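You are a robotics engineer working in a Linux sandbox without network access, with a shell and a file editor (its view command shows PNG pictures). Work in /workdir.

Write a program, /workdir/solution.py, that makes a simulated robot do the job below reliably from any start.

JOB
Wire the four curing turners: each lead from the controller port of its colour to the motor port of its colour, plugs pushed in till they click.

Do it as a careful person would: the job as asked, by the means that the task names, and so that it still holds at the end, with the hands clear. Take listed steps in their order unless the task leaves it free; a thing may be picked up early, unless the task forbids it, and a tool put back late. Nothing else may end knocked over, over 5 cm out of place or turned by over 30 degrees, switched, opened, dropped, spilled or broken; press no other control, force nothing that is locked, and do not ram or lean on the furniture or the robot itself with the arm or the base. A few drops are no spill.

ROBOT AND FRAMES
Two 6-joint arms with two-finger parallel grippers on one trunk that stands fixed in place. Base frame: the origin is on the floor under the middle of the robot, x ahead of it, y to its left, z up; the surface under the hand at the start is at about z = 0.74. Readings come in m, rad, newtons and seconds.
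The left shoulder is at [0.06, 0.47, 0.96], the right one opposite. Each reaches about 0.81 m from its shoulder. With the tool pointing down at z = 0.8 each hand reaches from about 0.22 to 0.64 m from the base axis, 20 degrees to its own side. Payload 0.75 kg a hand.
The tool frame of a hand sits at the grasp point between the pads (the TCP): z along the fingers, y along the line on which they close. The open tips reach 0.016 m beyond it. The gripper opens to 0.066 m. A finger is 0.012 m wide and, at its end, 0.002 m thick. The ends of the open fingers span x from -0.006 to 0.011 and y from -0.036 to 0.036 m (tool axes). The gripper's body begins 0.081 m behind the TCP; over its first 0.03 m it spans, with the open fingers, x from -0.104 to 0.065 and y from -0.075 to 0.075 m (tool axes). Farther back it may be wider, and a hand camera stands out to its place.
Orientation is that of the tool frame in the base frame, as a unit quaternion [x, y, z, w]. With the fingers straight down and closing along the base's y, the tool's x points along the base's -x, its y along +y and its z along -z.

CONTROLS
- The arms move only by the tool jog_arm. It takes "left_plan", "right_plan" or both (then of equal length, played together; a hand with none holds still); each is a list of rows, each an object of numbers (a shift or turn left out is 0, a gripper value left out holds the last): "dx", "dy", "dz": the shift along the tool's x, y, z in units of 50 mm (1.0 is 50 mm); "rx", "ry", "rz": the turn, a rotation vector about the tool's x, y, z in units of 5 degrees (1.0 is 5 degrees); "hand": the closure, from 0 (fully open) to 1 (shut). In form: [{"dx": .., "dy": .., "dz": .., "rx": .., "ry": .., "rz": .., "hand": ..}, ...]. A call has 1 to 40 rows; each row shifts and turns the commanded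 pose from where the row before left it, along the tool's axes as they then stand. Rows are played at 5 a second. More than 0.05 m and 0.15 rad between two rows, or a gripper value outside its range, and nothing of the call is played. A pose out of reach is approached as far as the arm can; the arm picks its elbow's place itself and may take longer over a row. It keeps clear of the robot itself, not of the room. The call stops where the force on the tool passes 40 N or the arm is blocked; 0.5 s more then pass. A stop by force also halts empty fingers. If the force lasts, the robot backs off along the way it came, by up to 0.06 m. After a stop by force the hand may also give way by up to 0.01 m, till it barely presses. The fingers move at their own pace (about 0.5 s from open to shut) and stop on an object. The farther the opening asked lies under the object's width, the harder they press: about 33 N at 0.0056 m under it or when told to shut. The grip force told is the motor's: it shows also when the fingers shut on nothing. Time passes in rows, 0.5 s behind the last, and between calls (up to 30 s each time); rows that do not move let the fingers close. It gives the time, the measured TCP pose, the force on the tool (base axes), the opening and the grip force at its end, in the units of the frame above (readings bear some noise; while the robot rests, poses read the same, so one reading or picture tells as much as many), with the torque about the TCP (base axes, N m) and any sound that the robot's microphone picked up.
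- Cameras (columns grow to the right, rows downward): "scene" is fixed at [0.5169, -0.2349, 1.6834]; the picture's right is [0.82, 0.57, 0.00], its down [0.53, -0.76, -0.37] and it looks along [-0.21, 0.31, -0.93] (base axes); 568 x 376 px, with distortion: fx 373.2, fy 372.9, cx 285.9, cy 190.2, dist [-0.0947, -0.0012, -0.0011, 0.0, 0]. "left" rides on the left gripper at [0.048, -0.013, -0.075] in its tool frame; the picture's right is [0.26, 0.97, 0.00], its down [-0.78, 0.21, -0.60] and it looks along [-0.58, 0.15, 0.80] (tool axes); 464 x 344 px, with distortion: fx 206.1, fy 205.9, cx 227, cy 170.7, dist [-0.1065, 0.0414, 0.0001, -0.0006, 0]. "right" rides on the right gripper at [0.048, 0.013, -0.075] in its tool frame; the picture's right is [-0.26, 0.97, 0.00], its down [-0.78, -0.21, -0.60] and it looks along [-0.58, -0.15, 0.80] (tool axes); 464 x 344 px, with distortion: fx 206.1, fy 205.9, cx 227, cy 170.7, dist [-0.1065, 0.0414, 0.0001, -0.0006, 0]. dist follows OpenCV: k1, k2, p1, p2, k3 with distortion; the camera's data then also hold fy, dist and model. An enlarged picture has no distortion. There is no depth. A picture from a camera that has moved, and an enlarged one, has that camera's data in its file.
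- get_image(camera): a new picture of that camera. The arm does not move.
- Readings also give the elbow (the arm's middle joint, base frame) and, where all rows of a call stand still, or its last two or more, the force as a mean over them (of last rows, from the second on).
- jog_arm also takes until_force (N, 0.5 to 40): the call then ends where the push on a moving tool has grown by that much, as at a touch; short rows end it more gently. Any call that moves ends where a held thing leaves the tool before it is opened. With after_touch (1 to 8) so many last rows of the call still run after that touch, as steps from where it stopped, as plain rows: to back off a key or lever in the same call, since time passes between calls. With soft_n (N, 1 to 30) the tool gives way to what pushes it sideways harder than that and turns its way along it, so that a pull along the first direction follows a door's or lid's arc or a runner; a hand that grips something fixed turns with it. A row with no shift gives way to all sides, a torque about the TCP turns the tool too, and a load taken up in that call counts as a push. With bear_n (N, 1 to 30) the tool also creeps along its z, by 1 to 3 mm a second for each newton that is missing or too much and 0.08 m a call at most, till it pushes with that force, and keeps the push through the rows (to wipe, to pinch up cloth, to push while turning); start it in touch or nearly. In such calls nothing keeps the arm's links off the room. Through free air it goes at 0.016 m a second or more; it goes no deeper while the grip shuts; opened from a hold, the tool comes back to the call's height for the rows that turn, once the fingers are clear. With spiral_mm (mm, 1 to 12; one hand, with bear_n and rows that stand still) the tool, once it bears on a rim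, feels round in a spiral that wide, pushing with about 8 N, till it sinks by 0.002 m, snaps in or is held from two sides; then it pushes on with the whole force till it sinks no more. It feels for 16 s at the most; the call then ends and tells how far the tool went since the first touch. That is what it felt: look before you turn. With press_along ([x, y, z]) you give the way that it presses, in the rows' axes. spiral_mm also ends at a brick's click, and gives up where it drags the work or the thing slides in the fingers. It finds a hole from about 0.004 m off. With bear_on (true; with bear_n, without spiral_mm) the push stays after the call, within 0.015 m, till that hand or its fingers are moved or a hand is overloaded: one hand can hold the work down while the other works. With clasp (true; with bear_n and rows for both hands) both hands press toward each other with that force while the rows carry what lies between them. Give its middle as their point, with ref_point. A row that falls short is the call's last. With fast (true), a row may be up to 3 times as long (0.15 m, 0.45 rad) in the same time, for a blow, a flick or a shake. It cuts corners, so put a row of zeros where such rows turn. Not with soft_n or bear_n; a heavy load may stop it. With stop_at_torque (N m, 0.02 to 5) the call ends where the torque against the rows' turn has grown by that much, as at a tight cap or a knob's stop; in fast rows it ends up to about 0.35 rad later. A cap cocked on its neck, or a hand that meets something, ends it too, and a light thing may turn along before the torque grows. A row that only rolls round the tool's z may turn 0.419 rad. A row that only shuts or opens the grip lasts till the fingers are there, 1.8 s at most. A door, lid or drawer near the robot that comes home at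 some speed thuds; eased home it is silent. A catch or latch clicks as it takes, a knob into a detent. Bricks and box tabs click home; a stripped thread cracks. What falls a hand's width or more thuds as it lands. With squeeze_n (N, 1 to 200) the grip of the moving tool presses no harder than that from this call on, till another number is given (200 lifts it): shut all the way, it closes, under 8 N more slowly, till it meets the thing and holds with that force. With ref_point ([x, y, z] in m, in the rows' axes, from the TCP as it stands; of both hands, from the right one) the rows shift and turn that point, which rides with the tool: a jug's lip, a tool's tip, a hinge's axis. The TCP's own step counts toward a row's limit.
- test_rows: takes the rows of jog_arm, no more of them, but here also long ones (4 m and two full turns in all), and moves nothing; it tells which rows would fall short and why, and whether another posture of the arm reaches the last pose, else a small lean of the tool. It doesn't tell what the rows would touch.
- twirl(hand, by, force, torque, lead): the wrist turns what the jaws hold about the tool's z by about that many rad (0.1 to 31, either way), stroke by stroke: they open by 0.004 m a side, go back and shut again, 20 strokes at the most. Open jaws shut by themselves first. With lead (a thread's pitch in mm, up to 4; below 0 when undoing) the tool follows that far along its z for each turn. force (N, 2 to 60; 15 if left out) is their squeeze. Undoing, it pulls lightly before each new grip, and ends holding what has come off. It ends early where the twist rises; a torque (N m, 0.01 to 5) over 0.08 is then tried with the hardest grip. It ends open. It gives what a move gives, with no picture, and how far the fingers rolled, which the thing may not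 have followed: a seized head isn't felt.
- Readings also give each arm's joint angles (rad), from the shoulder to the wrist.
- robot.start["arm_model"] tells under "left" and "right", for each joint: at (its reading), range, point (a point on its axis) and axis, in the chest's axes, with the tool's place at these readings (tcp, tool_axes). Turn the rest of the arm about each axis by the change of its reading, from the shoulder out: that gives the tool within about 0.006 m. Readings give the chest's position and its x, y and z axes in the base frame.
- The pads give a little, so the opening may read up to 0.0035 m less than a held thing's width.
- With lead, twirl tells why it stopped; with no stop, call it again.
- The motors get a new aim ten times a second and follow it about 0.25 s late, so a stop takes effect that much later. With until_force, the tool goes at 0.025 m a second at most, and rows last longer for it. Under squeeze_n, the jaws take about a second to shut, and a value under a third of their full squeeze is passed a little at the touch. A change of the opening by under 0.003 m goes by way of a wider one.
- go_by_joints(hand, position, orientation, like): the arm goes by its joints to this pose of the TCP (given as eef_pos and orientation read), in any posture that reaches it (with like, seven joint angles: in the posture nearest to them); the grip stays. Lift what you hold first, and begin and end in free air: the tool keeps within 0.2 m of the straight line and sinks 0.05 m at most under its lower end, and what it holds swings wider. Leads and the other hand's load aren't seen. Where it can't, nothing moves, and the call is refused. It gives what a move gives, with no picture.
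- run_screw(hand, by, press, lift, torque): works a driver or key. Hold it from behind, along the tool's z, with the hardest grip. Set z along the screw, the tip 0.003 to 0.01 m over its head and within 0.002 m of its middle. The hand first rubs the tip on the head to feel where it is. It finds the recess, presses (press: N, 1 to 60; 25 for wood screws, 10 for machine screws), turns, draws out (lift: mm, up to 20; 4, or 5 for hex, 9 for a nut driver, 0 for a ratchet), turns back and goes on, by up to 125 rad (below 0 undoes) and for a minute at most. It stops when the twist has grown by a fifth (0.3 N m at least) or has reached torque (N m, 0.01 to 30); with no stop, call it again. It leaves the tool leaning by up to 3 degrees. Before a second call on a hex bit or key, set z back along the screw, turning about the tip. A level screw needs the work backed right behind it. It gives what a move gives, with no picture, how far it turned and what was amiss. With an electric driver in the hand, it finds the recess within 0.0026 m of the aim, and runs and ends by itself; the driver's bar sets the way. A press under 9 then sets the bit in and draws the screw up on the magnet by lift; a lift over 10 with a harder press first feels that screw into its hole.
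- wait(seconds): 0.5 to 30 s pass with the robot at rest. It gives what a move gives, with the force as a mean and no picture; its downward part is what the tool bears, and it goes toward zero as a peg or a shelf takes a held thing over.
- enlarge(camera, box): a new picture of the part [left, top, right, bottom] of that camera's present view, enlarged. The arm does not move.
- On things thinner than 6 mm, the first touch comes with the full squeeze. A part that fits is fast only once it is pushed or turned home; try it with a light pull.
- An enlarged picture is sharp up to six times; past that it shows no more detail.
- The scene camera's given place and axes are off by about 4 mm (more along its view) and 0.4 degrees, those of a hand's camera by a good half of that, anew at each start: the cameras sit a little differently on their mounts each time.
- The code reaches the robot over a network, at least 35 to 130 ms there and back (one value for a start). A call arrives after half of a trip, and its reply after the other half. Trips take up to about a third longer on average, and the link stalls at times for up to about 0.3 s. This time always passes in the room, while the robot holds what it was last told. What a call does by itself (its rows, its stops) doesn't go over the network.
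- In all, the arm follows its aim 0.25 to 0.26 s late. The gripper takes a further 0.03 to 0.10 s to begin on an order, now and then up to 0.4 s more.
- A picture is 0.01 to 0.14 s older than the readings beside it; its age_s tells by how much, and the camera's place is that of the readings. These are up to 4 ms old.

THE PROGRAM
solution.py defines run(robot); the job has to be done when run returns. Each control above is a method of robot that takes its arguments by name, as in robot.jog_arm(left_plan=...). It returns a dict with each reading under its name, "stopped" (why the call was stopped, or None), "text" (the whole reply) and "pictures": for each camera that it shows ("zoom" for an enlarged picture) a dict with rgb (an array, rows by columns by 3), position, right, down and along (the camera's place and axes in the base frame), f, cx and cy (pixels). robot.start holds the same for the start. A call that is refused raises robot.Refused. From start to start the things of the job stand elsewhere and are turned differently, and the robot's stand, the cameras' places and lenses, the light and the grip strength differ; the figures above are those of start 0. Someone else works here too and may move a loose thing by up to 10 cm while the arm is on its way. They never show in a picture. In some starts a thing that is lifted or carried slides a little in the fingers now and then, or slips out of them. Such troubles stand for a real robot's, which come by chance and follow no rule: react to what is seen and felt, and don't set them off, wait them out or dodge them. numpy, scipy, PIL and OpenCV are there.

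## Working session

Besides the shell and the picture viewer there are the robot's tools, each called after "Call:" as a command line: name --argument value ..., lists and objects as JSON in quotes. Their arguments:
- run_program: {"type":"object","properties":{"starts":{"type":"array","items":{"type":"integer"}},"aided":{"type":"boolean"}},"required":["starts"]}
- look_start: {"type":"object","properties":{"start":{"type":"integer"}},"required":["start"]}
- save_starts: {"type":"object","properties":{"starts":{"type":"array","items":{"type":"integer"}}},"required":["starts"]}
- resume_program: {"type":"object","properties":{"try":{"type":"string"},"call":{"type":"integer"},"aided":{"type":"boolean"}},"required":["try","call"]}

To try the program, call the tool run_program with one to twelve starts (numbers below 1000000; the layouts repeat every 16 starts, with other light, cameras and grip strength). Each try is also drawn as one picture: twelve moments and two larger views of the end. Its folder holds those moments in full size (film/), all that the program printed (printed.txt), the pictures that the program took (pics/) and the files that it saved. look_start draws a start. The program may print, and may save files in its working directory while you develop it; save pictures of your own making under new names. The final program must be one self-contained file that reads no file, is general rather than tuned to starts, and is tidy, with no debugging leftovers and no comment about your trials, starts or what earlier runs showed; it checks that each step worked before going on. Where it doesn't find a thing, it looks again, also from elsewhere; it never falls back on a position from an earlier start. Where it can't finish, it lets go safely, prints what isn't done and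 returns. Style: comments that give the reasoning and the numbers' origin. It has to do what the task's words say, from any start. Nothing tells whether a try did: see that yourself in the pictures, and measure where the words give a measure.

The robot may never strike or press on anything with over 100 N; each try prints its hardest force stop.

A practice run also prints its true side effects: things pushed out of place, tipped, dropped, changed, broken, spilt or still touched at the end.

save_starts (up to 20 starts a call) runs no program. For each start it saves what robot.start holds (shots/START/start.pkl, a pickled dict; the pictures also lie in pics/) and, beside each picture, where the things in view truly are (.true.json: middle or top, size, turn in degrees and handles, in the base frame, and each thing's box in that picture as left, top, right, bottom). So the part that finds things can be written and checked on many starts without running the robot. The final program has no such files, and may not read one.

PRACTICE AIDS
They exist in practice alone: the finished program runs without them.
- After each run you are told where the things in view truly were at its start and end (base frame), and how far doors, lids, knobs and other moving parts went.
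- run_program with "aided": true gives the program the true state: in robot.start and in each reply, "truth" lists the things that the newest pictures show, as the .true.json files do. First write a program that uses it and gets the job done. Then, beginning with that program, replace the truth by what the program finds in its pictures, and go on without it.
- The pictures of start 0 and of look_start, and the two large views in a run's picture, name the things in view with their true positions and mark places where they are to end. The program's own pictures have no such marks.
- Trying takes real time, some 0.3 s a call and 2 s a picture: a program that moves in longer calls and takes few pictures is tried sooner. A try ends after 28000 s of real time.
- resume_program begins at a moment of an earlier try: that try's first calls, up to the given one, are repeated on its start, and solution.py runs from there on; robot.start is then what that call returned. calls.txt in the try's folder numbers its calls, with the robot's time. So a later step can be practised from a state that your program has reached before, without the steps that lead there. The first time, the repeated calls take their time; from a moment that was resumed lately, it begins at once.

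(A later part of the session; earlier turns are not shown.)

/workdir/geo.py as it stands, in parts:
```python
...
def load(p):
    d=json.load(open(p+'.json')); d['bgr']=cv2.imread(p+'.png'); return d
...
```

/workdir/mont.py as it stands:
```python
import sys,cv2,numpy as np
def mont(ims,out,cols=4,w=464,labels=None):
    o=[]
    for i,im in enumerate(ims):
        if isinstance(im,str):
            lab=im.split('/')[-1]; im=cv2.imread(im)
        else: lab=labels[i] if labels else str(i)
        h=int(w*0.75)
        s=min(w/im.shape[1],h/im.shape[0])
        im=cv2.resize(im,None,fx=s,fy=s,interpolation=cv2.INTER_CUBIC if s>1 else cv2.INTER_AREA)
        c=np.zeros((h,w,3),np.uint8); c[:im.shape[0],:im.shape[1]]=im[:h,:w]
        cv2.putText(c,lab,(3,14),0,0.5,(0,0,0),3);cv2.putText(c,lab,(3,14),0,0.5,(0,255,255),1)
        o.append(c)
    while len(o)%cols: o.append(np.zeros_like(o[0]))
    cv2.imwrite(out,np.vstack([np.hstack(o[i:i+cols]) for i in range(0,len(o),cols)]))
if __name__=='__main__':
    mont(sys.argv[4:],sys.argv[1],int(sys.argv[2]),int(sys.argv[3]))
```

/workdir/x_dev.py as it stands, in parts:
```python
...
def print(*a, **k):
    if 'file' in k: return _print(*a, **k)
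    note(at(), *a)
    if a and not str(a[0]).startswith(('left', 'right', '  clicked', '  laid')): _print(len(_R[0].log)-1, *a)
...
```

```bash
cd /workdir; cat cm.py pv.py; python3 cm.py 014_start8 3 0 12
```

```text
import sys,glob,cv2,numpy as np
run=sys.argv[1]; cols=int(sys.argv[2]) if len(sys.argv)>2 else 4
fs=sorted(glob.glob(f'/workdir/runs/{run}/chart*.png'))
if len(sys.argv)>3: fs=fs[int(sys.argv[3]):int(sys.argv[4])]
o=[]
for f in fs:
    im=cv2.imread(f); im=cv2.resize(im,None,fx=1640/cols/im.shape[1],fy=1640/cols/im.shape[1],interpolation=cv2.INTER_AREA)
    cv2.putText(im,f[-8:-4],(3,im.shape[0]-5),0,0.5,(0,0,0),1); im[:,-1]=0; im[-1]=0; o.append(im)
while len(o)%cols: o.append(np.zeros_like(o[0]))
cv2.imwrite('/workdir/v/c.png',np.vstack([np.hstack(o[i:i+cols]) for i in range(0,len(o),cols)]))
# pv.py run cols width p1 p2 ... : montage of the run's pictures by their p-number in notes.txt -> v/a.png
import sys,glob
from mont import mont
fs=sorted(glob.glob(f'/workdir/runs/{sys.argv[1]}/pics/*_zoom.png'),key=lambda f:int(f.split('/')[-1].split('_')[0]))
mont([fs[int(n)-1] for n in sys.argv[4:]],'/workdir/v/a.png',int(sys.argv[2]),int(sys.argv[3]))
```

```bash
cd /workdir; python3 pv.py 014_start8 4 420 82 85 86 88 95 96 98 108
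```

```text
(no output)
```

View /workdir/v/a.png

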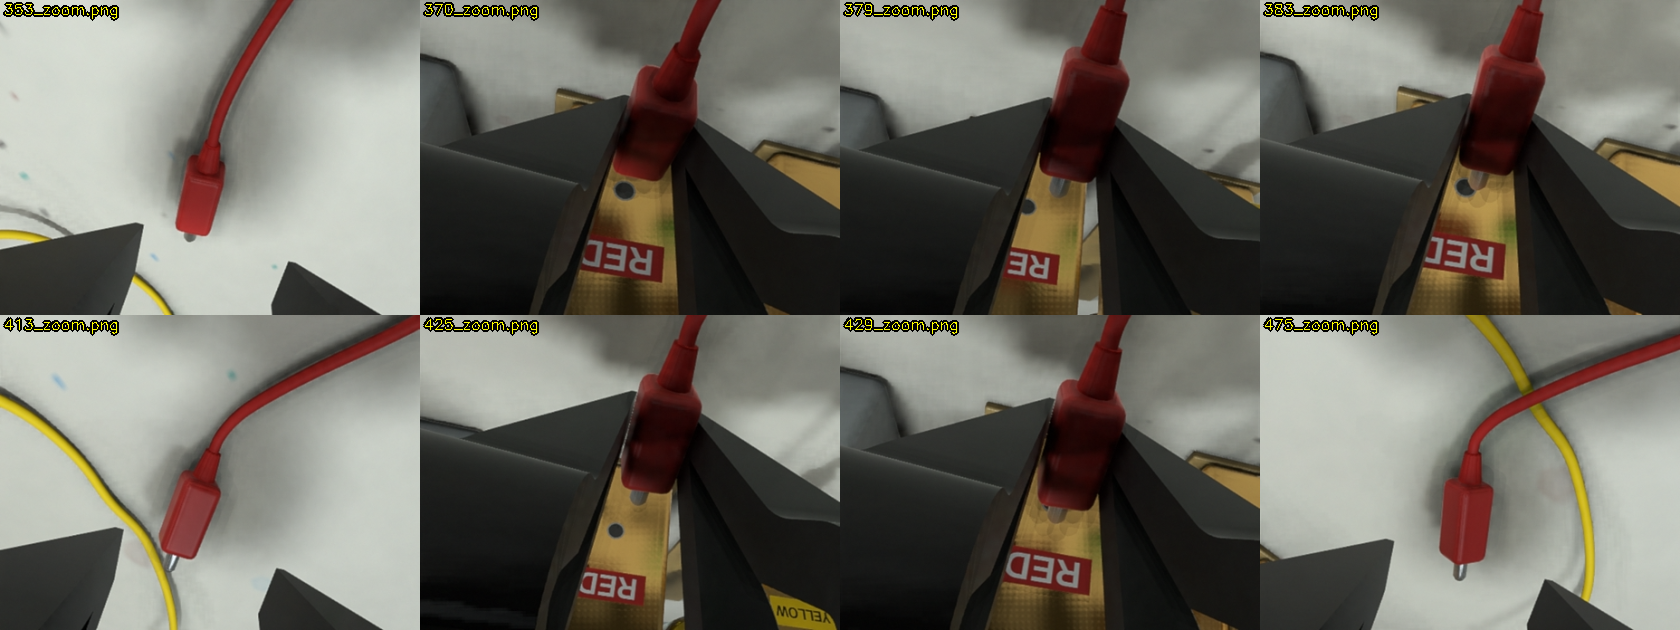

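```bash
cd /workdir; cat ps.py; python3 ps.py 014_start0 014_start7 014_start8 014_start13 014_start3 014_start5 014_start9 | cut -c1-200
```

```text
# ps.py runs... : one line per push
import sys,re
for run in sys.argv[1:]:
    L=open(f'/workdir/runs/{run}/notes.txt').read().split('\n')
    who=''
    for i,l in enumerate(L):
        m=re.search(r'(left|right) hand takes the (\w+)',l)
        if m: who=m.group(1)[0]+' '+m.group(2)[0]+(' m' if 'motor' in l else ' c')
        if 'sight' in l: s=re.search(r'plug ([\d.]+).*port ([\d.]+) ([\d.]+)',l).groups()
        if 'before push' in l:
            j=i+1; ex=''
            while 'after push' not in L[j]: ex+=L[j]; j+=1
            went=re.search(r'touch: (\[[^\]]*\])',ex)
            went=[round(1000*v,1) for v in eval(went.group(1))] if went else ''
            b=re.findall(r'\[[^\]]*\]',l); a=re.findall(r'\[[^\]]*\]',L[j])
            st=re.search(r'stretch ([\d.]+)',l).group(1)
            print(run[:3],run[9:],b[0].split()[0][1:],who,re.sub(' +',' ',f"{b[1]} r{b[2].strip('[] ').split()[0]} s{st} {'SNAP' if 'snap' in ex else '----'} {'40N' if '40 N' in ex else ''} went {went} after {a[1]}"),' '.join(s))
014 0 104 r b m [-2.5 0.3 0.3] r0. s0.488 SNAP went [5.6, 0.1, 0.1] after [12. -0.1 -2.5] 0.96 0.73 0.83
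014 0 133 l b c [-2.3 0.4 0.6] r-24. s0.557 SNAP went [5.7, -0.6, -0.9] after [13.1 -1.1 -3.3] 0.87 0.52 0.55
014 0 160 r g m [-2.9 -0.5 -0.4] r-0. s0.437 SNAP went [6.1, 0.2, -0.3] after [12.1 -0.1 -2.6] 0.91 0.77 0.81
014 0 188 r g c [-1.4 -0.1 0.4] r21. s0.531 SNAP went [6.7, 0.0, 0.0] after [11.4 1.1 -1.8] 1.00 0.61 0.59
014 0 234 l y m [-3.9 -0.4 -0.3] r0. s0.405 SNAP went [6.0, -0.1, 0.1] after [13.7 0.2 -2.6] 0.91 0.77 0.78
014 0 260 l y c [-4.7 -0.2 0.2] r-6. s0.538 SNAP went [5.9, -0.3, -0.2] after [12. -0.1 -1.3] 0.87 0.68 0.45
014 0 308 l r m [-4. -1.3 -0.6] r-0. s0.457 SNAP went [5.8, -0.2, 0.1] after [13.2 0.3 -2.6] 0.96 0.70 0.76
014 0 336 l r c [-4.6 -0.9 -2.1] r-0. s0.521 SNAP went [8.5, 1.4, -1.7] after [12.4 0.4 -5. ] 0.96 0.70 0.46
014 7 82 r b m [-3.2 0.5 0.8] r0. s0.467 SNAP went [6.0, 0.2, -0.6] after [12.7 0.1 -3. ] 0.96 0.75 0.81
014 7 110 r b c [-0.9 1.1 0.7] r0. s0.521 SNAP went [5.7, -0.1, 0.3] after [11.8 -0.1 -2.5] 0.98 0.70 0.48
014 7 158 r g m [-3. -0.5 -0.3] r0. s0.406 SNAP went [5.7, 0.3, -0.2] after [12.8 0.4 -2.9] 1.00 0.68 0.81
014 7 184 r g c [-4.4 -0.2 -0.1] r6. s0.539 SNAP went [6.2, 0.0, -0.1] after [12.3 0.5 -1.9] 0.98 0.68 0.44
014 7 230 l y m [-2.1 -0.2 0.2] r-0. s0.434 SNAP went [5.9, -0.1, 0.1] after [12.1 0.4 -2.2] 0.96 0.66 0.06
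014 7 258 l y c [-2.4 -0.1 0. ] r-21. s0.539 SNAP went [6.9, -0.3, -0.4] after [12. -0.4 -3. ] 0.93 0.52 0.56
014 7 304 l r m [-3.1 -0.6 -1.3] r0. s0.492 SNAP went [5.8, -0.2, 0.3] after [13.3 1.4 -3.1] 1.00 0.68 0.82
014 7 330 l r c [-4.1 -0.2 0. ] r-9. s0.536 SNAP went [6.3, -0.1, 0.0] after [11.2 -0. -2.2] 0.98 0.64 0.74
014 8 84 r b m [-2.5 0.3 -0.4] r0. s0.504 SNAP went [5.1, 0.2, 0.0] after [11.4 0.1 -1.9] 0.92 0.75 0.79
014 8 132 r b c [-4.5 0. -0.3] r6. s0.54 SNAP went [6.5, 0.0, -1.0] after [11.9 1.1 -2.4] 0.98 0.66 0.55
014 8 181 r g m [-3. 0.4 0.2] r0. s0.427 SNAP went [6.3, 0.2, -0.3] after [12.7 -0. -2.3] 0.94 0.70 0.84
014 8 209 r g c [-2.6 -1. -0.3] r18. s0.544 SNAP went [6.1, -0.1, -0.4] after [12.1 1.2 -2. ] 0.96 0.57 0.62
014 8 258 l y m [-2.2 0.2 0.6] r-0. s0.419 SNAP went [6.4, -0.1, -0.2] after [12.4 0.6 -4.1] 0.91 0.77 0.72
014 8 285 l y c [-4.3 -0.2 -0.1] r-3. s0.54 SNAP went [6.0, -0.1, 0.0] after [12.3 -0.1 -1.8] 0.93 0.68 0.60
014 8 333 l r m [-2. -0.6 0.9] r-0. s0.456 ---- went [5.9, 0.1, -2.9] after [ 8.4 -3.2 -5.9] 1.00 0.70 0.83
014 8 345 l r m [-2.9 -0. 0.5] r0. s0.455 ---- 40N went [8.4, -2.5, -8.3] after [ 16.3 -4.2 -12.1] 0.35 0.70 0.77
014 8 356 l r m [-3.5 -0.2 0.1] r0. s0.453 ---- went [1.4, -2.4, -0.1] after [17.5 -4.5 -3.8] 0.23 0.75 0.52
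014 8 389 l r m [-2.2 0.7 -0.6] r1. s0.451 ---- 40N went [13.1, -7.4, -4.4] after [ 20.4 -10.2 -9.2] 0.40 0.73 0.06
014 8 401 l r m [-3.6 -0.9 -0.6] r0. s0.449 ---- 40N went [-1.7, 1.8, 3.0] after [19.1 -1.4 -0.6] 0.30 0.77 0.12
014 8 402 l r m [19.1 -1.4 -0.6] r4. s0.49 ---- 40N went after [16.8 -1.8 -2.2] 0.30 0.77 0.12
014 8 414 l r m [-2. 0. -0.2] r0. s0.449 ---- 40N went [0.2, 1.1, 2.1] after [21.8 -1.8 0.8] 0.28 0.75 0.13
014 8 415 l r m [21.8 -1.8 0.8] r4. s0.482 ---- went after [22.3 -3.8 -1.5] 0.28 0.75 0.13
014 8 511 l r m [-3.1 0.2 -0.8] r0. s0.448 ---- 40N went [12.9, -3.6, -7.5] after [ 22.7 -6.3 -11.9] 0.21 0.73 0.05
014 8 523 l r m [-2.9 -0.4 -0.2] r0. s0.449 ---- went [-1.2, 0.3, 3.0] after [20.9 -2.5 0.8] 0.33 0.73 0.29
014 8 524 l r m [20.9 -2.5 0.8] r-0. s0.474 ---- 40N went after [20.4 -3.3 -0.7] 0.33 0.73 0.29
014 8 536 l r m [-2.3 0.8 -0.4] r0. s0.448 ---- went [0.0, -0.9, 0.9] after [23.5 -1. 0.4] 0.28 0.73 0.75
014 8 537 l r m [23.5 -1. 0.4] r3. s0.477 ---- 40N went after [23.3 -2.4 -1.9] 0.28 0.73 0.75
014 8 571 l r m [-2.9 0.7 -0. ] r0. s0.448 ---- 40N went [17.3, -7.5, -5.5] after [21.4 -7.8 -9.7] 0.29 0.73 0.13
014 8 583 l r m [-2.6 -0.3 0. ] r-0. s0.442 ---- 40N went [0.5, -0.1, -0.5] after [28. -1.5 -3.3] 0.24 0.73 0.11
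014 8 584 l r m [28. -1.5 -3.3] r2. s0.482 ---- went after [27. -2. -4.3] 0.24 0.73 0.11
014 8 596 l r m [-2.3 1.4 0.7] r0. s0.443 ---- went [0.0, -1.2, -2.2] after [28.4 -4.6 -4.5] 0.22 0.75 0.11
014 13 149 r b m [-3. 0.4 -1.3] r-0. s0.526 SNAP went [6.3, 0.1, 0.3] after [13. -0.4 -2.7] 1.00 0.66 0.82
014 13 176 l b c [-3.1 -0.5 0.1] r-18. s0.546 SNAP went [8.1, 1.8, 0.2] after [12.5 -0.3 -3.4] 1.00 0.57 0.57
014 13 343 r g m [-1.9 0.3 -0.7] r-0. s0.465 SNAP went [5.7, 0.2, 0.1] after [12.2 -0.3 -1.9] 1.00 0.66 0.84
014 13 370 l g c [-2.5 -1. -0.7] r-9. s0.533 SNAP went [5.5, 0.0, 0.1] after [12. 0.3 -3.6] 1.00 0.64 0.57
014 13 416 l y m [-2.5 -0.6 -0.1] r-0. s0.396 SNAP went [5.6, -0.1, 0.2] after [13.4 0.3 -3.3] 0.91 0.70 0.81
014 13 443 l y c [-2.9 -0.5 0.9] r-0. s0.536 SNAP went [8.2, 1.7, 0.4] after [11.8 0.8 -3.1] 1.00 0.70 0.57
014 13 491 l r m [-2.5 -0.5 1. ] r-0. s0.455 SNAP went [4.9, -0.2, 0.0] after [11.6 1.2 -3.4] 0.98 0.68 0.75
014 3 128 r b m [-3.4 -0.1 0.2] r-0. s0.468 SNAP went [5.8, 0.0, 0.1] after [12.3 -0.7 -2.5] 0.94 0.73 0.79
014 3 155 r b c [-3.4 0. 0.1] r0. s0.523 ---- went [6.4, -1.3, -1.6] after [ 9.2 0.5 -5.3] 0.93 0.70 0.45
014 3 167 r b c [-1.8 0.1 0.7] r0. s0.536 SNAP 40N went [8.4, -1.0, -1.7] after [11.5 0.5 -5.6] 0.93 0.75 0.42
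014 3 214 r g m [-3.1 0.2 0.1] r0. s0.413 SNAP went [6.2, 0.0, -0.4] after [12.1 -0.6 -3.1] 0.96 0.75 0.79
014 3 241 r g c [-1.9 -0.8 -0.2] r6. s0.542 SNAP went [6.5, 0.2, -0.7] after [12.1 1. -2.6] 0.98 0.64 0.43
014 3 267 r y c [-4.3 0.3 0.3] r18. s0.548 SNAP went [5.9, 0.0, -0.5] after [11.6 0.7 -2.7] 0.96 0.66 0.58
014 3 376 l y m [-1.5 0.3 -0.7] r-0. s0.449 ---- 40N went [3.9, -0.7, -3.8] after [11.4 0.9 -7.2] 0.98 0.82 0.82
014 3 388 l y m [-2.9 -0.2 -0.3] r-1. s0.455 ---- 40N went [0.0, -0.3, 0.1] after [ 6.9 0.7 -4.3] 0.98 0.77 0.78
014 3 399 l y m [-3.5 -0. -0. ] r-1. s0.458 ---- 40N went [-2.7, -0.1, -0.5] after [ 4. 0.9 -4.8] 0.94 0.75 0.77
014 5 82 r b m [-4.1 -0.4 -0.3] r0. s0.426 SNAP went [5.9, 0.0, 0.0] after [12.7 -0.3 -2.6] 0.94 0.80 0.84
014 5 110 r b c [-3.5 -0.4 -0. ] r-0. s0.485 SNAP went [6.8, -0.1, 0.1] after [12.2 -0. -2. ] 0.96 0.77 0.48
014 5 157 r g m [-4.5 -0. -0.2] r0. s0.382 SNAP went [5.5, 0.1, 0.0] after [12. 0. -2.5] 0.98 0.77 0.82
014 5 183 r g c [-3.8 0. 0.6] r0. s0.514 SNAP went [5.6, -0.1, 0.2] after [12.4 -0. -2.4] 0.87 0.75 0.51
014 5 230 l y m [-3.4 -0.1 0.5] r-0. s0.47 SNAP went [5.5, 0.0, 0.1] after [13.2 0.2 -2.3] 0.85 0.73 0.79
014 5 259 r y c [-3.1 0.1 0. ] r2. s0.538 SNAP went [6.3, 0.0, 0.1] after [11.7 -0.3 -2.6] 1.00 0.68 0.53
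014 5 307 l r m [-2.8 -0.2 0.6] r-0. s0.527 SNAP went [6.0, -0.1, 0.1] after [12.5 0.3 -2.7] 0.98 0.68 0.95
014 5 335 r r c [-2.1 -0.3 1.3] r15. s0.541 SNAP went [6.1, -0.1, 0.1] after [11.6 0.1 -2. ] 1.00 0.61 0.59
014 9 82 r b m [-3.5 -0.1 -0.5] r0. s0.493 SNAP went [7.0, -0.1, -0.4] after [13. -0.8 -3.9] 0.98 0.73 0.83
014 9 110 r b c [-3.8 0.5 0.2] r9. s0.534 SNAP went [6.3, 0.0, 0.0] after [12. -0. -2.8] 0.98 0.61 0.69
014 9 156 r g m [-2.2 0.5 0.5] r0. s0.432 SNAP went [6.2, 0.2, 0.0] after [12. -0.6 -3. ] 0.98 0.75 0.77
014 9 183 r g c [-3.2 0.2 -0.3] r21. s0.536 SNAP went [5.9, 0.0, 0.1] after [12.3 -0. -3.3] 0.98 0.52 0.59
014 9 231 l y m [-3.4 0.2 -0.7] r0. s0.41 SNAP went [5.7, 0.0, -0.1] after [12.9 0.2 -3. ] 0.90 0.70 1.09
014 9 258 l y c [-3.1 -0.3 0.5] r-6. s0.541 SNAP went [6.2, -0.1, -0.4] after [12.5 -0.2 -2.4] 0.94 0.64 0.53
014 9 304 l r m [-3.6 -0.6 0.2] r-0. s0.467 ---- 40N went [0.3, -1.0, 0.7] after [ 3.3 -3.7 -4.2] 0.96 0.73 0.79
014 9 315 l r m [-4.1 -0.1 0.3] r-0. s0.468 SNAP went [6.0, -0.2, -0.2] after [12.5 0.1 -3.9] 0.98 0.61 0.06
014 9 343 l r c [-3. 0.4 -0.5] r0. s0.526 SNAP went [6.0, 0.1, 0.1] after [12.7 0.4 -3.4] 0.96 0.75 0.52
```

```bash
cd /workdir; cat > /tmp/a.py <<'E'
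import pickle,numpy as np
L=pickle.load(open('runs/014_start8/log.pkl','rb'))
for i in range(324,337):
    n,k,r=L[i]
    t=r.get('truth')
    print(i,n,[ (x['name'],x['middle'] if 'middle' in x else '', x.get('turn')) for x in (t or []) if 'red plug' in x['name']], np.round(r.get('left_joint angles',[]),3), r.get('left_force'))
print(L[330][2]['truth'])
print(L[334][2]['text'])
E
python3 /tmp/a.py | cut -c1-900
```

```text
324 jog_arm [('red plug', '', None), ('red plug', '', None)] [ 0.798  0.525  0.     1.794 -0.534  0.527  1.187] [1.4, -1.7, 3.5]
325 jog_arm [('red plug', '', None), ('red plug', '', None)] [ 0.768  0.559  0.     1.78  -0.524  0.527  1.166] [-6.6, 6.5, 2.5]
326 enlarge [('red plug', '', None), ('red plug', '', None)] [] None
327 jog_arm [('red plug', '', None), ('red plug', '', None)] [ 0.766  0.59   0.     1.716 -0.565  0.557  1.196] [-7.0, 6.0, 2.9]
328 enlarge [('red plug', '', None), ('red plug', '', None)] [] None
329 jog_arm [('red plug', '', None), ('red plug', '', None)] [ 0.75   0.606  0.     1.682 -0.557  0.565  1.176] [-7.6, 5.9, 1.9]
330 enlarge [('red plug', '', None), ('red plug', '', None)] [] None
331 jog_arm [('red plug', '', None), ('red plug', '', None)] [ 0.747  0.618  0.     1.662 -0.552  0.583  1.157] [-7.2, 6.4, 2.5]
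332 jog_arm [('red plug', '', None), ('red plug', '', None)] [ 0.735  0.621  0.     1.655 -0.541  0.579  1.138] [-8.0, 6.5, 2.1]
333 jog_arm [('red plug', '', None), ('red plug', '', None)] [ 0.735  0.625  0.     1.635 -0.522  0.592  1.117] [-8.2, 7.4, 2.1]
334 jog_arm [('red plug', '', None), ('red plug', '', None)] [ 0.696  0.672  0.     1.541 -0.374  0.651  0.885] [-30.0, 7.4, -2.7]
335 jog_arm [('red plug', '', None), ('red plug', '', None)] [ 0.691  0.649  0.     1.587 -0.417  0.614  0.937] [1.8, -12.4, -6.7]
336 jog_arm [('red plug', '', None), ('red plug', '', None)] [ 0.747  0.531  0.     1.801 -0.639  0.532  1.293] [8.2, -6.2, -4.7]
[{'name': 'green lead', 'centre': [0.413, -0.107, 0.764], 'corners': [[0.404, -0.023, 0.763], [0.404, -0.192, 0.762], [0.482, -0.22, 0.78], [0.482, 0.005, 0.779]], 'top_z': 0.78}, {'name': 'green plug', 'centre': [0.505, 0.005, 0.78], 'size': [0.015, 0.015, 0.05], 'yaw': -90.0, 'tilt': 91, 'foot_top_z': [0.77, 0.789]}, {'name': 'green plug', 'centre': [0.505, -0.22, 0.78], 'size': [0.015, 0.015, 0.05], 'yaw': -90.0, 'tilt': 90, 'foot_top_z': [0.772, 0.788]}, {'name': 'blue lead', 'centre': [0.403, -0.083, 0.759], 'corners': [[0.369, -0.03, 0.747], [0.362, -0.128, 0.746], [0.481, -0.13, 0.78], [0.482, -0.035, 0.78]], 'top_z': 0.78}, {'name': 'blue plug', 'centre': [0.505, -0.035, 0.78], 'size': [0.015, 0.015, 0.05], 'yaw': -90.0, 'tilt': 90, 'foot_top_z': [0.772, 0.788]}, {'name': 'blue plug', 'centre': [0.504, -0.13, 0.78], 'size': [0.015, 0.015, 0.05], 'yaw': -90.0, 'tilt': 90, 'foot_to
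time: 499.8
left_eef_pos: [0.4973, 0.1622, 0.7925]
left_orientation: [0.038, 0.981, -0.003, 0.189]
left_force: [-30.0, 7.4, -2.7]
left_mean force: [-17.61, 2.57, 0.75]
left_moment: [0.02, 0.11, -0.04]
left_grip_width: 0.0139
left_grasp_force: 22.1
left_joint angles: [0.696, 0.672, 0.0, 1.541, -0.374, 0.651, 0.885]
left_elbow: [0.2368, 0.3197, 1.1592]
right_eef_pos: [0.1773, -0.3289, 1.1675]
right_orientation: [-0.142, 0.973, -0.012, 0.184]
right_force: [-0.4, 1.3, -0.2]
right_mean force: [-1.18, 0.28, -0.17]
right_moment: [0.0, -0.04, -0.03]
right_grip_width: 0.0661
right_grasp_force: 0.1
right_joint angles: [1.246, -0.646, 0.0, 1.81, -0.347, 1.81, 0.843]
right_elbow: [0.0177, -0.5971, 1.2359]
left joints allow a turn about the tool's z of: [3.84, -2.094]
the left tool went since the first touch: [0.0059, 0.0001, -0.0029]
chest position: [-0.0001, -0.0, 0.96]
chest axes: [[1.0, 0.0, 0.0003], [0.0, 1.0, 0.0], [-0.0003, 0.0, 1.0]]
```

```bash
cd /workdir; cat > tr.py <<'E'
# tr.py run colour from to : true plug poses per call
import pickle,sys,numpy as np
L=pickle.load(open(f'/workdir/runs/{sys.argv[1]}/log.pkl','rb'))
for i in range(int(sys.argv[3]),int(sys.argv[4])+1):
    n,k,r=L[i]
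    o=[]
    for x in r.get('truth') or []:
        if x['name']==sys.argv[2]+' plug':
            h=np.radians(x['yaw']+90); t=np.radians(x.get('tilt',90)); d=np.array([np.cos(h)*np.sin(t),np.sin(h)*np.sin(t),np.cos(t)])
            o.append(f"{np.round(np.array(x['centre'])*1000).astype(int)} h{x['yaw']+90:.0f} t{x.get('tilt')} {x.get('foot_top_z')} tip{np.round((np.array(x['centre'])+0.025*d)*1000,1)}")
    print(i,n[:4],[a for a in k if a in('bear_n','until_force')],' | '.join(o))
E
python3 tr.py 014_start8 red 319 338; python3 tr.py 014_start8 red 371 382;  python3 tr.py 014_start9 red 300 306; python3 tr.py 014_start3 yellow 366 377;python3 tr.py 014_start3 blue 151 157
```

```text
319 jog_ ['until_force'] [328  91 747] h52 t90 [0.74, 0.755] tip[343.4 110.7 747. ] | [ 372 -197  747] h-57 t90 [0.74, 0.755] tip[ 385.6 -218.   747. ]
320 jog_ [] [328  91 747] h52 t90 [0.74, 0.755] tip[343.4 110.7 747. ] | [ 372 -197  747] h-57 t90 [0.74, 0.755] tip[ 385.6 -218.   747. ]
321 jog_ [] [329  90 748] h50 t91 [0.74, 0.756] tip[345.1 109.1 747.6] | [ 372 -197  747] h-57 t90 [0.74, 0.755] tip[ 385.6 -218.   747. ]
322 jog_ [] [327  94 860] h49 t92 [0.852, 0.869] tip[343.4 112.9 859.1] | [ 367 -191  749] h-53 t90 [0.74, 0.759] tip[ 382. -211.  749.]
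323 jog_ [] [440 175 881] h-2 t91 [0.873, 0.89] tip[465.  174.1 880.6] | [320 -25 751] h-80 t88 [0.74, 0.762] tip[324.3 -49.6 751.9]
324 jog_ [] [445 174 790] h-3 t91 [0.782, 0.799] tip[470.  172.7 789.6] | [328 -22 747] h-81 t90 [0.74, 0.755] tip[331.9 -46.7 747. ]
325 jog_ [] [453 184 778] h-2 t90 [0.77, 0.786] tip[478.  183.1 778. ] | [328 -22 747] h-81 t90 [0.74, 0.755] tip[331.9 -46.7 747. ]
326 enla [] [453 184 778] h-2 t90 [0.77, 0.786] tip[478.  183.1 778. ] | [328 -22 747] h-81 t90 [0.74, 0.755] tip[331.9 -46.7 747. ]
327 jog_ [] [470 179 781] h-1 t92 [0.773, 0.789] tip[495.  178.6 780.1] | [328 -22 747] h-80 t90 [0.74, 0.755] tip[332.3 -46.6 747. ]
328 enla [] [470 179 781] h-1 t92 [0.773, 0.789] tip[495.  178.6 780.1] | [328 -22 747] h-80 t90 [0.74, 0.755] tip[332.3 -46.6 747. ]
329 jog_ [] [481 179 782] h0 t92 [0.773, 0.79] tip[506.  179.  781.1] | [328 -22 747] h-80 t90 [0.74, 0.755] tip[332.3 -46.6 747. ]
330 enla [] [481 179 782] h0 t92 [0.773, 0.79] tip[506.  179.  781.1] | [328 -22 747] h-80 t90 [0.74, 0.755] tip[332.3 -46.6 747. ]
331 jog_ [] [484 180 781] h-1 t92 [0.773, 0.789] tip[509.  179.6 780.1] | [328 -22 747] h-80 t90 [0.74, 0.755] tip[332.3 -46.6 747. ]
332 jog_ [] [488 182 781] h-1 t92 [0.773, 0.789] tip[513.  181.6 780.1] | [328 -22 747] h-80 t90 [0.74, 0.755] tip[332.3 -46.6 747. ]
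333 jog_ [] [490 179 783] h-1 t92 [0.775, 0.791] tip[515.  178.6 782.1] | [328 -22 747] h-80 t90 [0.74, 0.755] tip[332.3 -46.6 747. ]
334 jog_ ['bear_n'] [497 176 777] h-3 t109 [0.762, 0.792] tip[520.6 174.8 768.9] | [328 -22 747] h-81 t90 [0.74, 0.755] tip[331.9 -46.7 747. ]
335 jog_ [] [497 185 779] h-2 t112 [0.762, 0.795] tip[520.2 184.2 769.6] | [328 -22 747] h-81 t90 [0.74, 0.755] tip[331.9 -46.7 747. ]
336 jog_ [] [463 201 789] h3 t116 [0.771, 0.807] tip[485.4 202.2 778. ] | [329 -21 747] h-86 t90 [0.74, 0.755] tip[330.7 -45.9 747. ]
337 jog_ [] [451 183 787] h1 t115 [0.769, 0.804] tip[473.7 183.4 776.4] | [329 -21 747] h-86 t90 [0.74, 0.755] tip[330.7 -45.9 747. ]
338 enla [] [451 183 787] h1 t115 [0.769, 0.804] tip[473.7 183.4 776.4] | [329 -21 747] h-86 t90 [0.74, 0.755] tip[330.7 -45.9 747. ]
371 enla [] [353 180 753] h35 t113 [0.736, 0.771] tip[371.9 193.2 743.2] | [332 -17 747] h-41 t90 [0.74, 0.755] tip[350.9 -33.4 747. ]
372 jog_ [] [353 180 753] h35 t113 [0.736, 0.771] tip[371.9 193.2 743.2] | [332 -17 747] h-41 t90 [0.74, 0.755] tip[350.9 -33.4 747. ]
373 jog_ [] [353 180 753] h35 t113 [0.736, 0.771] tip[371.9 193.2 743.2] | [332 -17 747] h-41 t90 [0.74, 0.755] tip[350.9 -33.4 747. ]
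374 jog_ [] [353 180 753] h35 t113 [0.736, 0.771] tip[371.9 193.2 743.2] | [332 -17 747] h-41 t90 [0.74, 0.755] tip[350.9 -33.4 747. ]
375 jog_ ['until_force'] [353 180 753] h35 t113 [0.736, 0.771] tip[371.9 193.2 743.2] | [332 -17 747] h-41 t90 [0.74, 0.755] tip[350.9 -33.4 747. ]
376 jog_ [] [353 180 753] h35 t113 [0.736, 0.771] tip[371.9 193.2 743.2] | [332 -17 747] h-41 t90 [0.74, 0.755] tip[350.9 -33.4 747. ]
377 jog_ [] [353 180 753] h35 t113 [0.736, 0.771] tip[371.9 193.2 743.2] | [332 -17 747] h-41 t90 [0.74, 0.755] tip[350.9 -33.4 747. ]
378 jog_ [] [350 182 869] h35 t113 [0.852, 0.886] tip[368.9 195.2 859.2] | [331 -18 748] h-39 t90 [0.74, 0.757] tip[350.4 -33.7 748. ]
379 jog_ [] [441 180 884] h-2 t113 [0.867, 0.901] tip[464.  179.2 874.2] | [329 -13 750] h-77 t89 [0.74, 0.761] tip[334.6 -37.4 750.4]
380 jog_ [] [446 176 791] h-2 t114 [0.773, 0.808] tip[468.8 175.2 780.8] | [343  -7 747] h-76 t90 [0.74, 0.755] tip[349.  -31.3 747. ]
381 jog_ [] [447 181 780] h-2 t112 [0.763, 0.797] tip[470.2 180.2 770.6] | [343  -7 747] h-76 t90 [0.74, 0.755] tip[349.  -31.3 747. ]
382 enla [] [447 181 780] h-2 t112 [0.764, 0.797] tip[470.2 180.2 770.6] | [343  -7 747] h-76 t90 [0.74, 0.755] tip[349.  -31.3 747. ]
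300 enla [] [ 296 -118  747] h246 t90 [0.74, 0.755] tip[ 285.8 -140.8  747. ] | [469 180 782] h0 t91 [0.774, 0.79] tip[494.  180.  781.6]
301 jog_ [] [ 296 -118  747] h246 t90 [0.74, 0.755] tip[ 285.8 -140.8  747. ] | [481 179 782] h0 t91 [0.774, 0.79] tip[506.  179.  781.6]
302 enla [] [ 296 -118  747] h246 t90 [0.74, 0.755] tip[ 285.8 -140.8  747. ] | [481 179 782] h0 t91 [0.774, 0.79] tip[506.  179.  781.6]
303 jog_ [] [ 296 -118  747] h246 t90 [0.74, 0.755] tip[ 285.8 -140.8  747. ] | [484 179 782] h-1 t91 [0.774, 0.791] tip[509.  178.6 781.6]
304 jog_ [] [ 296 -118  747] h246 t90 [0.74, 0.755] tip[ 285.8 -140.8  747. ] | [488 179 783] h-1 t91 [0.775, 0.791] tip[513.  178.6 782.6]
305 jog_ ['bear_n'] [ 296 -118  747] h246 t90 [0.74, 0.755] tip[ 285.8 -140.8  747. ] | [495 176 781] h-1 t87 [0.771, 0.79] tip[520.  175.6 782.3]
306 jog_ [] [ 296 -118  747] h246 t90 [0.74, 0.755] tip[ 285.8 -140.8  747. ] | [481 178 773] h-2 t86 [0.763, 0.782] tip[505.9 177.1 774.7]
366 jog_ [] [441 215 880] h1 t98 [0.869, 0.891] tip[465.8 215.4 876.5] | [505  -5 780] h0 t90 [0.771, 0.789] tip[530.  -5. 780.]
367 jog_ [] [445 217 799] h1 t99 [0.788, 0.81] tip[469.7 217.4 795.1] | [505  -5 780] h0 t90 [0.771, 0.789] tip[530.  -5. 780.]
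368 jog_ [] [449 224 785] h2 t97 [0.774, 0.795] tip[473.8 224.9 782. ] | [505  -5 780] h0 t90 [0.771, 0.789] tip[530.  -5. 780.]
369 enla [] [449 224 785] h2 t97 [0.774, 0.795] tip[473.8 224.9 782. ] | [505  -5 780] h0 t90 [0.771, 0.789] tip[530.  -5. 780.]
370 jog_ [] [470 221 781] h1 t90 [0.773, 0.789] tip[495.  221.4 781. ] | [505  -5 780] h0 t90 [0.771, 0.789] tip[530.  -5. 780.]
371 enla [] [470 221 781] h1 t90 [0.773, 0.789] tip[495.  221.4 781. ] | [505  -5 780] h0 t90 [0.771, 0.789] tip[530.  -5. 780.]
372 jog_ [] [480 217 782] h0 t91 [0.775, 0.79] tip[505.  217.  781.6] | [505  -5 780] h0 t90 [0.771, 0.789] tip[530.  -5. 780.]
373 enla [] [480 217 782] h0 t91 [0.775, 0.79] tip[505.  217.  781.6] | [505  -5 780] h0 t90 [0.771, 0.789] tip[530.  -5. 780.]
374 jog_ [] [486 220 783] h0 t91 [0.775, 0.791] tip[511.  220.  782.6] | [505  -5 780] h0 t90 [0.771, 0.789] tip[530.  -5. 780.]
375 jog_ [] [488 219 783] h-1 t91 [0.775, 0.791] tip[513.  218.6 782.6] | [505  -5 780] h0 t90 [0.771, 0.789] tip[530.  -5. 780.]
376 jog_ [] [490 220 782] h-1 t91 [0.774, 0.79] tip[515.  219.6 781.6] | [505  -5 780] h0 t90 [0.771, 0.789] tip[530.  -5. 780.]
377 jog_ ['bear_n'] [502 220 776] h0 t100 [0.764, 0.788] tip[526.6 220.  771.7] | [505  -5 780] h0 t90 [0.77, 0.789] tip[530.  -5. 780.]
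151 enla [] [471 -85 781] h0 t91 [0.773, 0.79] tip[496.  -85.  780.6] | [ 505 -180  780] h1 t90 [0.772, 0.788] tip[ 530.  -179.6  780. ]
152 jog_ [] [482 -85 781] h0 t92 [0.772, 0.789] tip[507.  -85.  780.1] | [ 505 -180  780] h1 t90 [0.772, 0.788] tip[ 530.  -179.6  780. ]
153 enla [] [482 -85 781] h0 t92 [0.772, 0.789] tip[507.  -85.  780.1] | [ 505 -180  780] h1 t90 [0.772, 0.788] tip[ 530.  -179.6  780. ]
154 jog_ [] [485 -84 781] h0 t92 [0.773, 0.79] tip[510.  -84.  780.1] | [ 505 -180  780] h1 t90 [0.772, 0.788] tip[ 530.  -179.6  780. ]
155 jog_ [] [490 -85 782] h0 t92 [0.773, 0.79] tip[515.  -85.  781.1] | [ 505 -180  780] h1 t90 [0.772, 0.788] tip[ 530.  -179.6  780. ]
156 jog_ ['bear_n'] [502 -85 778] h-1 t95 [0.768, 0.788] tip[526.9 -85.4 775.8] | [ 505 -180  780] h1 t90 [0.772, 0.788] tip[ 530.  -179.6  780. ]
157 jog_ [] [480 -85 769] h1 t94 [0.76, 0.779] tip[504.9 -84.6 767.3] | [ 505 -180  780] h1 t90 [0.772, 0.788] tip[ 530.  -179.6  780. ]
```

```bash
cd /workdir; sed -i 's/np.cos(t)\])/-np.cos(t)])/' tr.py; cat > bias.py <<'E'
# bias.py runs... : estimated minus true tip at the last sight of each first attempt and before the push
import pickle,sys,re,numpy as np
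def arr(s): return np.array([float(v) for v in s.strip('[] ').split()])
rows=[]
for run in sys.argv[1:]:
    L=pickle.load(open(f'/workdir/runs/{run}/log.pkl','rb'))
    seats={}
    for n,k,r in L:
        for x in r.get('truth') or []:
            if x['name'].endswith('plug') and abs(x['centre'][2]-.78)<.0015 and abs(x['centre'][0]-.505)<.0015: seats.setdefault(x['name'].split()[0],[]).append(x['centre'][1])
    g=np.max(seats['blue']) if 'blue' in seats else None
    cy=round((np.min(seats['blue'])+.155)/.025)*.025
    off=dict(ym=.245,rm=.155,rc=.06,yc=.02,gc=-.02,bc=-.06,bm=-.155,gm=-.245)
    for l in open(f'/workdir/runs/{run}/notes.txt'):
        m=re.search(r'(left|right) hand takes the (\w+)',l)
        if m: hand=m.group(1); col=m.group(2); kind='m' if 'motor' in l else 'c'; pm=np.zeros(3); hm=np.zeros(3); first=True; 
        if 'feel_down' in l: above=float(re.search(r'above (\S+)',l).group(1))
        def true(i):
            best=None
            for x in L[i][2]['truth']:
                if x['name']==col+' plug':
                    h=np.radians(x['yaw']+90); t=np.radians(x['tilt']); d=np.array([np.cos(h)*np.sin(t),np.sin(h)*np.sin(t),-np.cos(t)])
                    tip=(np.array(x['centre'])+0.025*d-[.52,cy+off[col[0]+kind],.78])*1000
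                    if best is None or np.linalg.norm(tip)<np.linalg.norm(best[0]): best=(tip,x['tilt']-90)
            return best
        if 'sight' in l:
            b=re.findall(r'\[[^\]]*\]',l); hm+=arr(b[1]); pm+=arr(b[2]); i=int(b[0][1:].split()[0]); e=arr(b[3])-true(i)[0]; pe=arr(b[4])[1]+true(i)[1]
        if 'before push' in l and first:
            first=False; b=re.findall(r'\[[^\]]*\]',l); i=int(b[0][1:].split()[0]); t=true(i)[0]
            print(run[9:],i,hand[0],col[0],kind,'err',e.round(1),f'pitch {pe:.0f}','port moved',pm.round(1),'plug moved',hm.round(1),'above',above,'true',t.round(1))
            rows.append(np.r_[e,pe,pm,hm,t])
rows=np.array(rows); np.set_printoptions(suppress=True,linewidth=200); print(np.median(rows,0).round(1)); print(rows.std(0).round(1))
E
python3 bias.py 014_start0 014_start7 014_start8 014_start13 014_start3 014_start5 014_start9
```

```text
0 104 r b m err [ 3.3 -0.2 -2.1] pitch 0 port moved [-1.1  0.  -1.4] plug moved [-2.2  0.2  1.2] above 2.6 true [-5.   0.4  3. ]
0 133 l b c err [ 2.9 -0.8 -2.1] pitch -2 port moved [-0.3  0.5  1.1] plug moved [-1.3 -2.   1.6] above 5.6 true [-5.   1.   3.1]
0 160 r g m err [ 3.   0.3 -2.1] pitch -1 port moved [-0.5 -0.1 -1.9] plug moved [-2.2  0.   0.7] above 2.0 true [-6.   0.   1.6]
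0 188 r g c err [ 2.3  1.1 -1.8] pitch 1 port moved [-1.  -0.1 -0.7] plug moved [-2.5  0.3  1.8] above 1.1 true [-3.  -0.4  2. ]
0 234 l y m err [ 3.4 -0.1 -2. ] pitch 1 port moved [-1.6 -1.3  1.9] plug moved [-1.1 -2.2  1.9] above 2.6 true [-8.  -0.4  2.4]
0 260 l y c err [ 2.5 -0.2 -1.3] pitch 0 port moved [0.4 0.2 0.9] plug moved [ 0.8 -2.3  1.7] above 2.7 true [-7.  -0.4  2. ]
0 308 l r m err [ 2.5  0.1 -2.1] pitch 0 port moved [-0.8 -0.3  1.3] plug moved [-1.4 -2.1  2.2] above 3.1 true [-7.  -1.4  2. ]
0 336 l r c err [ 2.3  0.2 -2.2] pitch 1 port moved [0.1 0.  1. ] plug moved [ 0.1 -2.1  1.1] above 2.2 true [-7.  -1.4  0.4]
7 82 r b m err [ 2.9 -0.3 -2.6] pitch 0 port moved [-1.3  1.3  1.4] plug moved [-2.9  1.9  3.4] above 2.1 true [-6.  0.  3.]
7 110 r b c err [ 2.2  0.1 -2. ] pitch 2 port moved [-1.1  1.6  1.1] plug moved [-2.4  2.   2.7] above 2.3 true [-3.   1.   2.4]
7 158 r g m err [ 3.5 -0.3 -1.8] pitch 1 port moved [-1.5  1.4  1.8] plug moved [-1.3  1.9  1.4] above 1.3 true [-6. -1.  2.]
7 184 r g c err [ 2.3 -0.2 -2.3] pitch 1 port moved [-1.3  1.4  1.3] plug moved [-1.   2.1  2.4] above 1.2 true [-7.   0.   2.4]
7 230 l y m err [ 2.9 -0.4 -1.7] pitch 2 port moved [-0.7  1.8 -0.1] plug moved [-0.7  0.5  2. ] above 3.3 true [-5.  -0.4  2.4]
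7 258 l y c err [ 2.2 -1.1 -1.6] pitch 0 port moved [ 1.4  1.4 -0.3] plug moved [-1.3  0.6  2.3] above 3.7 true [-4.  -0.4  2. ]
7 304 l r m err [ 3.9  0.7 -2.8] pitch 1 port moved [-1.   0.8 -0.2] plug moved [-1.5  0.7  1.8] above 3.4 true [-7.  -1.4  1.4]
7 330 l r c err [ 1.6  0.1 -1.4] pitch 1 port moved [ 1.6  1.5 -0.3] plug moved [-0.9  0.5  3.8] above 3.6 true [-5.  0.  1.]
8 84 r b m err [ 2.2 -0.4 -3. ] pitch 2 port moved [-0.8  1.6  0.6] plug moved [-1.5 -1.7  2.6] above 5.3 true [-5.   0.4  1.9]
8 132 r b c err [ 1.8  0.  -1.8] pitch 1 port moved [-0.8  1.9  0.7] plug moved [-1.3 -1.4  4.2] above 5.2 true [-6.  -0.   1.6]
8 181 r g m err [ 2.6 -0.6 -1.8] pitch 1 port moved [-0.1  1.5  0.6] plug moved [-0.2 -1.7  2.3] above 4.7 true [-6.   1.4  1.4]
8 209 r g c err [ 2.4  0.8 -2.1] pitch 0 port moved [-1.1  2.5  0.2] plug moved [-0.6 -1.6  3.3] above 4.7 true [-5. -1.  1.]
8 258 l y m err [ 2.9  0.9 -3.3] pitch 3 port moved [-1.7  1.5  0.8] plug moved [-0.4  0.5  0.6] above 1.5 true [-5.   0.   3.9]
8 285 l y c err [ 2.5  0.5 -2.4] pitch 1 port moved [0.  1.9 0.2] plug moved [-0.1  0.4  2.3] above 1.9 true [-6.   0.   1.4]
8 333 l r m err [ 2.8  0.7 -2.6] pitch 2 port moved [-1.3  1.2  0.8] plug moved [-1.4  0.6  2.5] above 2.1 true [-5.  -1.4  3.9]
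8 389 l r m err [  7.9   0.7 -15. ] pitch 23 port moved [-0.9  1.   0.8] plug moved [0. 0. 0.] above -2.1 true [-10.    0.2  14.8]
8 511 l r m err [  9.6   0.1 -17.2] pitch 28 port moved [-1.7  1.1  0.9] plug moved [0. 0. 0.] above -3.3 true [-13.   -0.2  16.7]
8 571 l r m err [  4.3  -1.  -19.6] pitch 32 port moved [ 4.4  2.7 -0.6] plug moved [0. 0. 0.] above -3.2 true [-7.   1.3 19.6]
13 149 r b m err [ 4.3 -0.8 -2.5] pitch 0 port moved [-1.6 -1.  -0.5] plug moved [0.1 0.8 1.3] above 3.4 true [-6.  1.  1.]
13 176 l b c err [ 3.2  0.1 -2.6] pitch 1 port moved [-0.1  1.  -1.6] plug moved [ 0.6  0.  -0.5] above 2.6 true [-6.  -0.   2.4]
13 343 r g m err [ 2.5  0.2 -2.7] pitch 2 port moved [-0.6 -0.8 -0.7] plug moved [-0.3  0.8  2. ] above 3.0 true [-4.   1.4  1.4]
13 370 l g c err [ 3.3  0.3 -2.6] pitch 1 port moved [ 0.2  1.5 -1.6] plug moved [ 1.  -0.1 -0.3] above 3.0 true [-6.  -1.4  2. ]
13 416 l y m err [ 3.5  0.5 -2.8] pitch 1 port moved [-0.3  3.2 -2.7] plug moved [-0.2 -0.4  0.7] above 3.2 true [-6.  0.  2.]
13 443 l y c err [ 3.   0.2 -2.1] pitch 1 port moved [-0.1  1.2 -2.4] plug moved [-0.9 -0.3  0. ] above 3.4 true [-5. -1.  3.]
13 491 l r m err [52.7  0.3 -3.1] pitch 1 port moved [-0.3  2.1 -3. ] plug moved [-0.2  0.  -0.8] above 3.5 true [-56.   -1.    4.4]
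3 128 r b m err [ 2.8 -0.3 -2.1] pitch 0 port moved [-0.   0.4  0.8] plug moved [-1.8 -2.2  3. ] above 0.7 true [-6.  0.  2.]
3 155 r b c err [ 1.3  0.  -2.6] pitch 3 port moved [0.5 0.4 0.6] plug moved [-1.8 -1.8  3.6] above 0.4 true [-5.  -0.   2.9]
3 214 r g m err [ 2.2  0.1 -2.1] pitch 1 port moved [-0.2  0.2  0.9] plug moved [-1.6 -2.   3. ] above 0.3 true [-5.   0.4  2.4]
3 241 r g c err [ 1.9  0.1 -1.4] pitch 0 port moved [ 0.3  0.3 -0. ] plug moved [-1.6 -1.8  3.5] above 0.0 true [-4.  -1.   1.4]
3 267 r y c err [ 1.8  0.3 -1.2] pitch 0 port moved [ 0.8 -0.2 -0.4] plug moved [-1.5 -2.   5.1] above 2.0 true [-6.   0.   1.6]
3 376 l y m err [ 3.  1. -3.] pitch 4 port moved [-0.6 -0.5  1. ] plug moved [-1.5  0.6  7.5] above 2.0 true [-5.  -0.4  2.4]
5 82 r b m err [ 3.5 -0.4 -2.6] pitch 0 port moved [-1.1  1.3  0.9] plug moved [-2.8  0.8  3.3] above 4.4 true [-7.   0.4  2. ]
5 110 r b c err [ 2.8 -0.2 -2. ] pitch 1 port moved [-0.5  1.   0.7] plug moved [-2.1  0.8  2.6] above 3.6 true [-6.   0.   2.4]
5 157 r g m err [ 2.9 -0.7 -1.9] pitch 0 port moved [-0.7  1.5  1.1] plug moved [-0.4  0.9  2.8] above 3.1 true [-7.   0.4  2. ]
5 183 r g c err [ 3.2 -0.4 -3. ] pitch 1 port moved [-0.5  1.2  0.8] plug moved [0.2 0.6 1.7] above 2.9 true [-7.  0.  3.]
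5 230 l y m err [ 4.1 -0.  -1.8] pitch 0 port moved [-0.2 -2.1  0.4] plug moved [-0.9 -1.   2.6] above 5.8 true [-7.   0.   3.4]
5 259 r y c err [ 2.7 -0.3 -2.1] pitch 1 port moved [-0.3  1.2  0.6] plug moved [-1.4  0.7  1.3] above 7.4 true [-5.   1.   2.4]
5 307 l r m err [ 2.4 -0.3 -1.6] pitch 1 port moved [-0.3 -1.9  0.1] plug moved [-0.8 -1.   1.6] above 5.6 true [-6.   0.   2.4]
5 335 r r c err [ 2.7 -0.  -2.2] pitch 0 port moved [-0.4  1.4  0.7] plug moved [0.3 0.8 3.9] above 4.3 true [-4.   0.4  3.4]
9 82 r b m err [ 3.7 -0.2 -1.8] pitch 0 port moved [-1.6 -2.  -1.4] plug moved [-1.9 -1.2  1.3] above 2.9 true [-7.   0.4  2. ]
9 110 r b c err [ 2.4 -0.1 -1.3] pitch 0 port moved [-0.3 -2.1 -1.4] plug moved [-2.8 -1.1  0.9] above 2.9 true [-6.   0.4  2. ]
9 156 r g m err [ 2.   0.2 -1.7] pitch 2 port moved [-1.8 -2.  -0.8] plug moved [-0.2 -0.8  0.2] above 1.9 true [-4.   0.4  2.4]
9 183 r g c err [ 2.8  0.3 -2.3] pitch 0 port moved [ 0.3 -1.7 -1. ] plug moved [-2.  -1.3 -0.2] above 2.9 true [-5.   0.4  2.4]
9 231 l y m err [ 2.8  0.4 -1.5] pitch 0 port moved [ 0.8  0.3 -1.3] plug moved [0.3 1.  2. ] above 4.2 true [-7.   0.   1.4]
9 258 l y c err [ 2.6  0.  -2.1] pitch 1 port moved [-0.4 -0.8 -1. ] plug moved [0.3 1.  1. ] above 3.5 true [-6.  -1.   2.4]
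9 304 l r m err [ 3.7  1.2 -3. ] pitch 1 port moved [ 0.1 -0.4 -1.1] plug moved [0.3 1.1 0.9] above 4.2 true [-7.  -1.4  3.4]
9 343 l r c err [ 3.4  0.1 -2.5] pitch 1 port moved [-0.1 -0.7 -1. ] plug moved [-0.7  1.2  2. ] above 7.0 true [-6. -1.  2.]
[ 2.8  0.1 -2.1  1.  -0.4  1.   0.2 -0.9  0.   1.9 -6.   0.   2.4]
[6.8 0.5 3.5 6.2 1.  1.3 1.1 1.  1.2 1.5 6.9 0.8 3.5]
```

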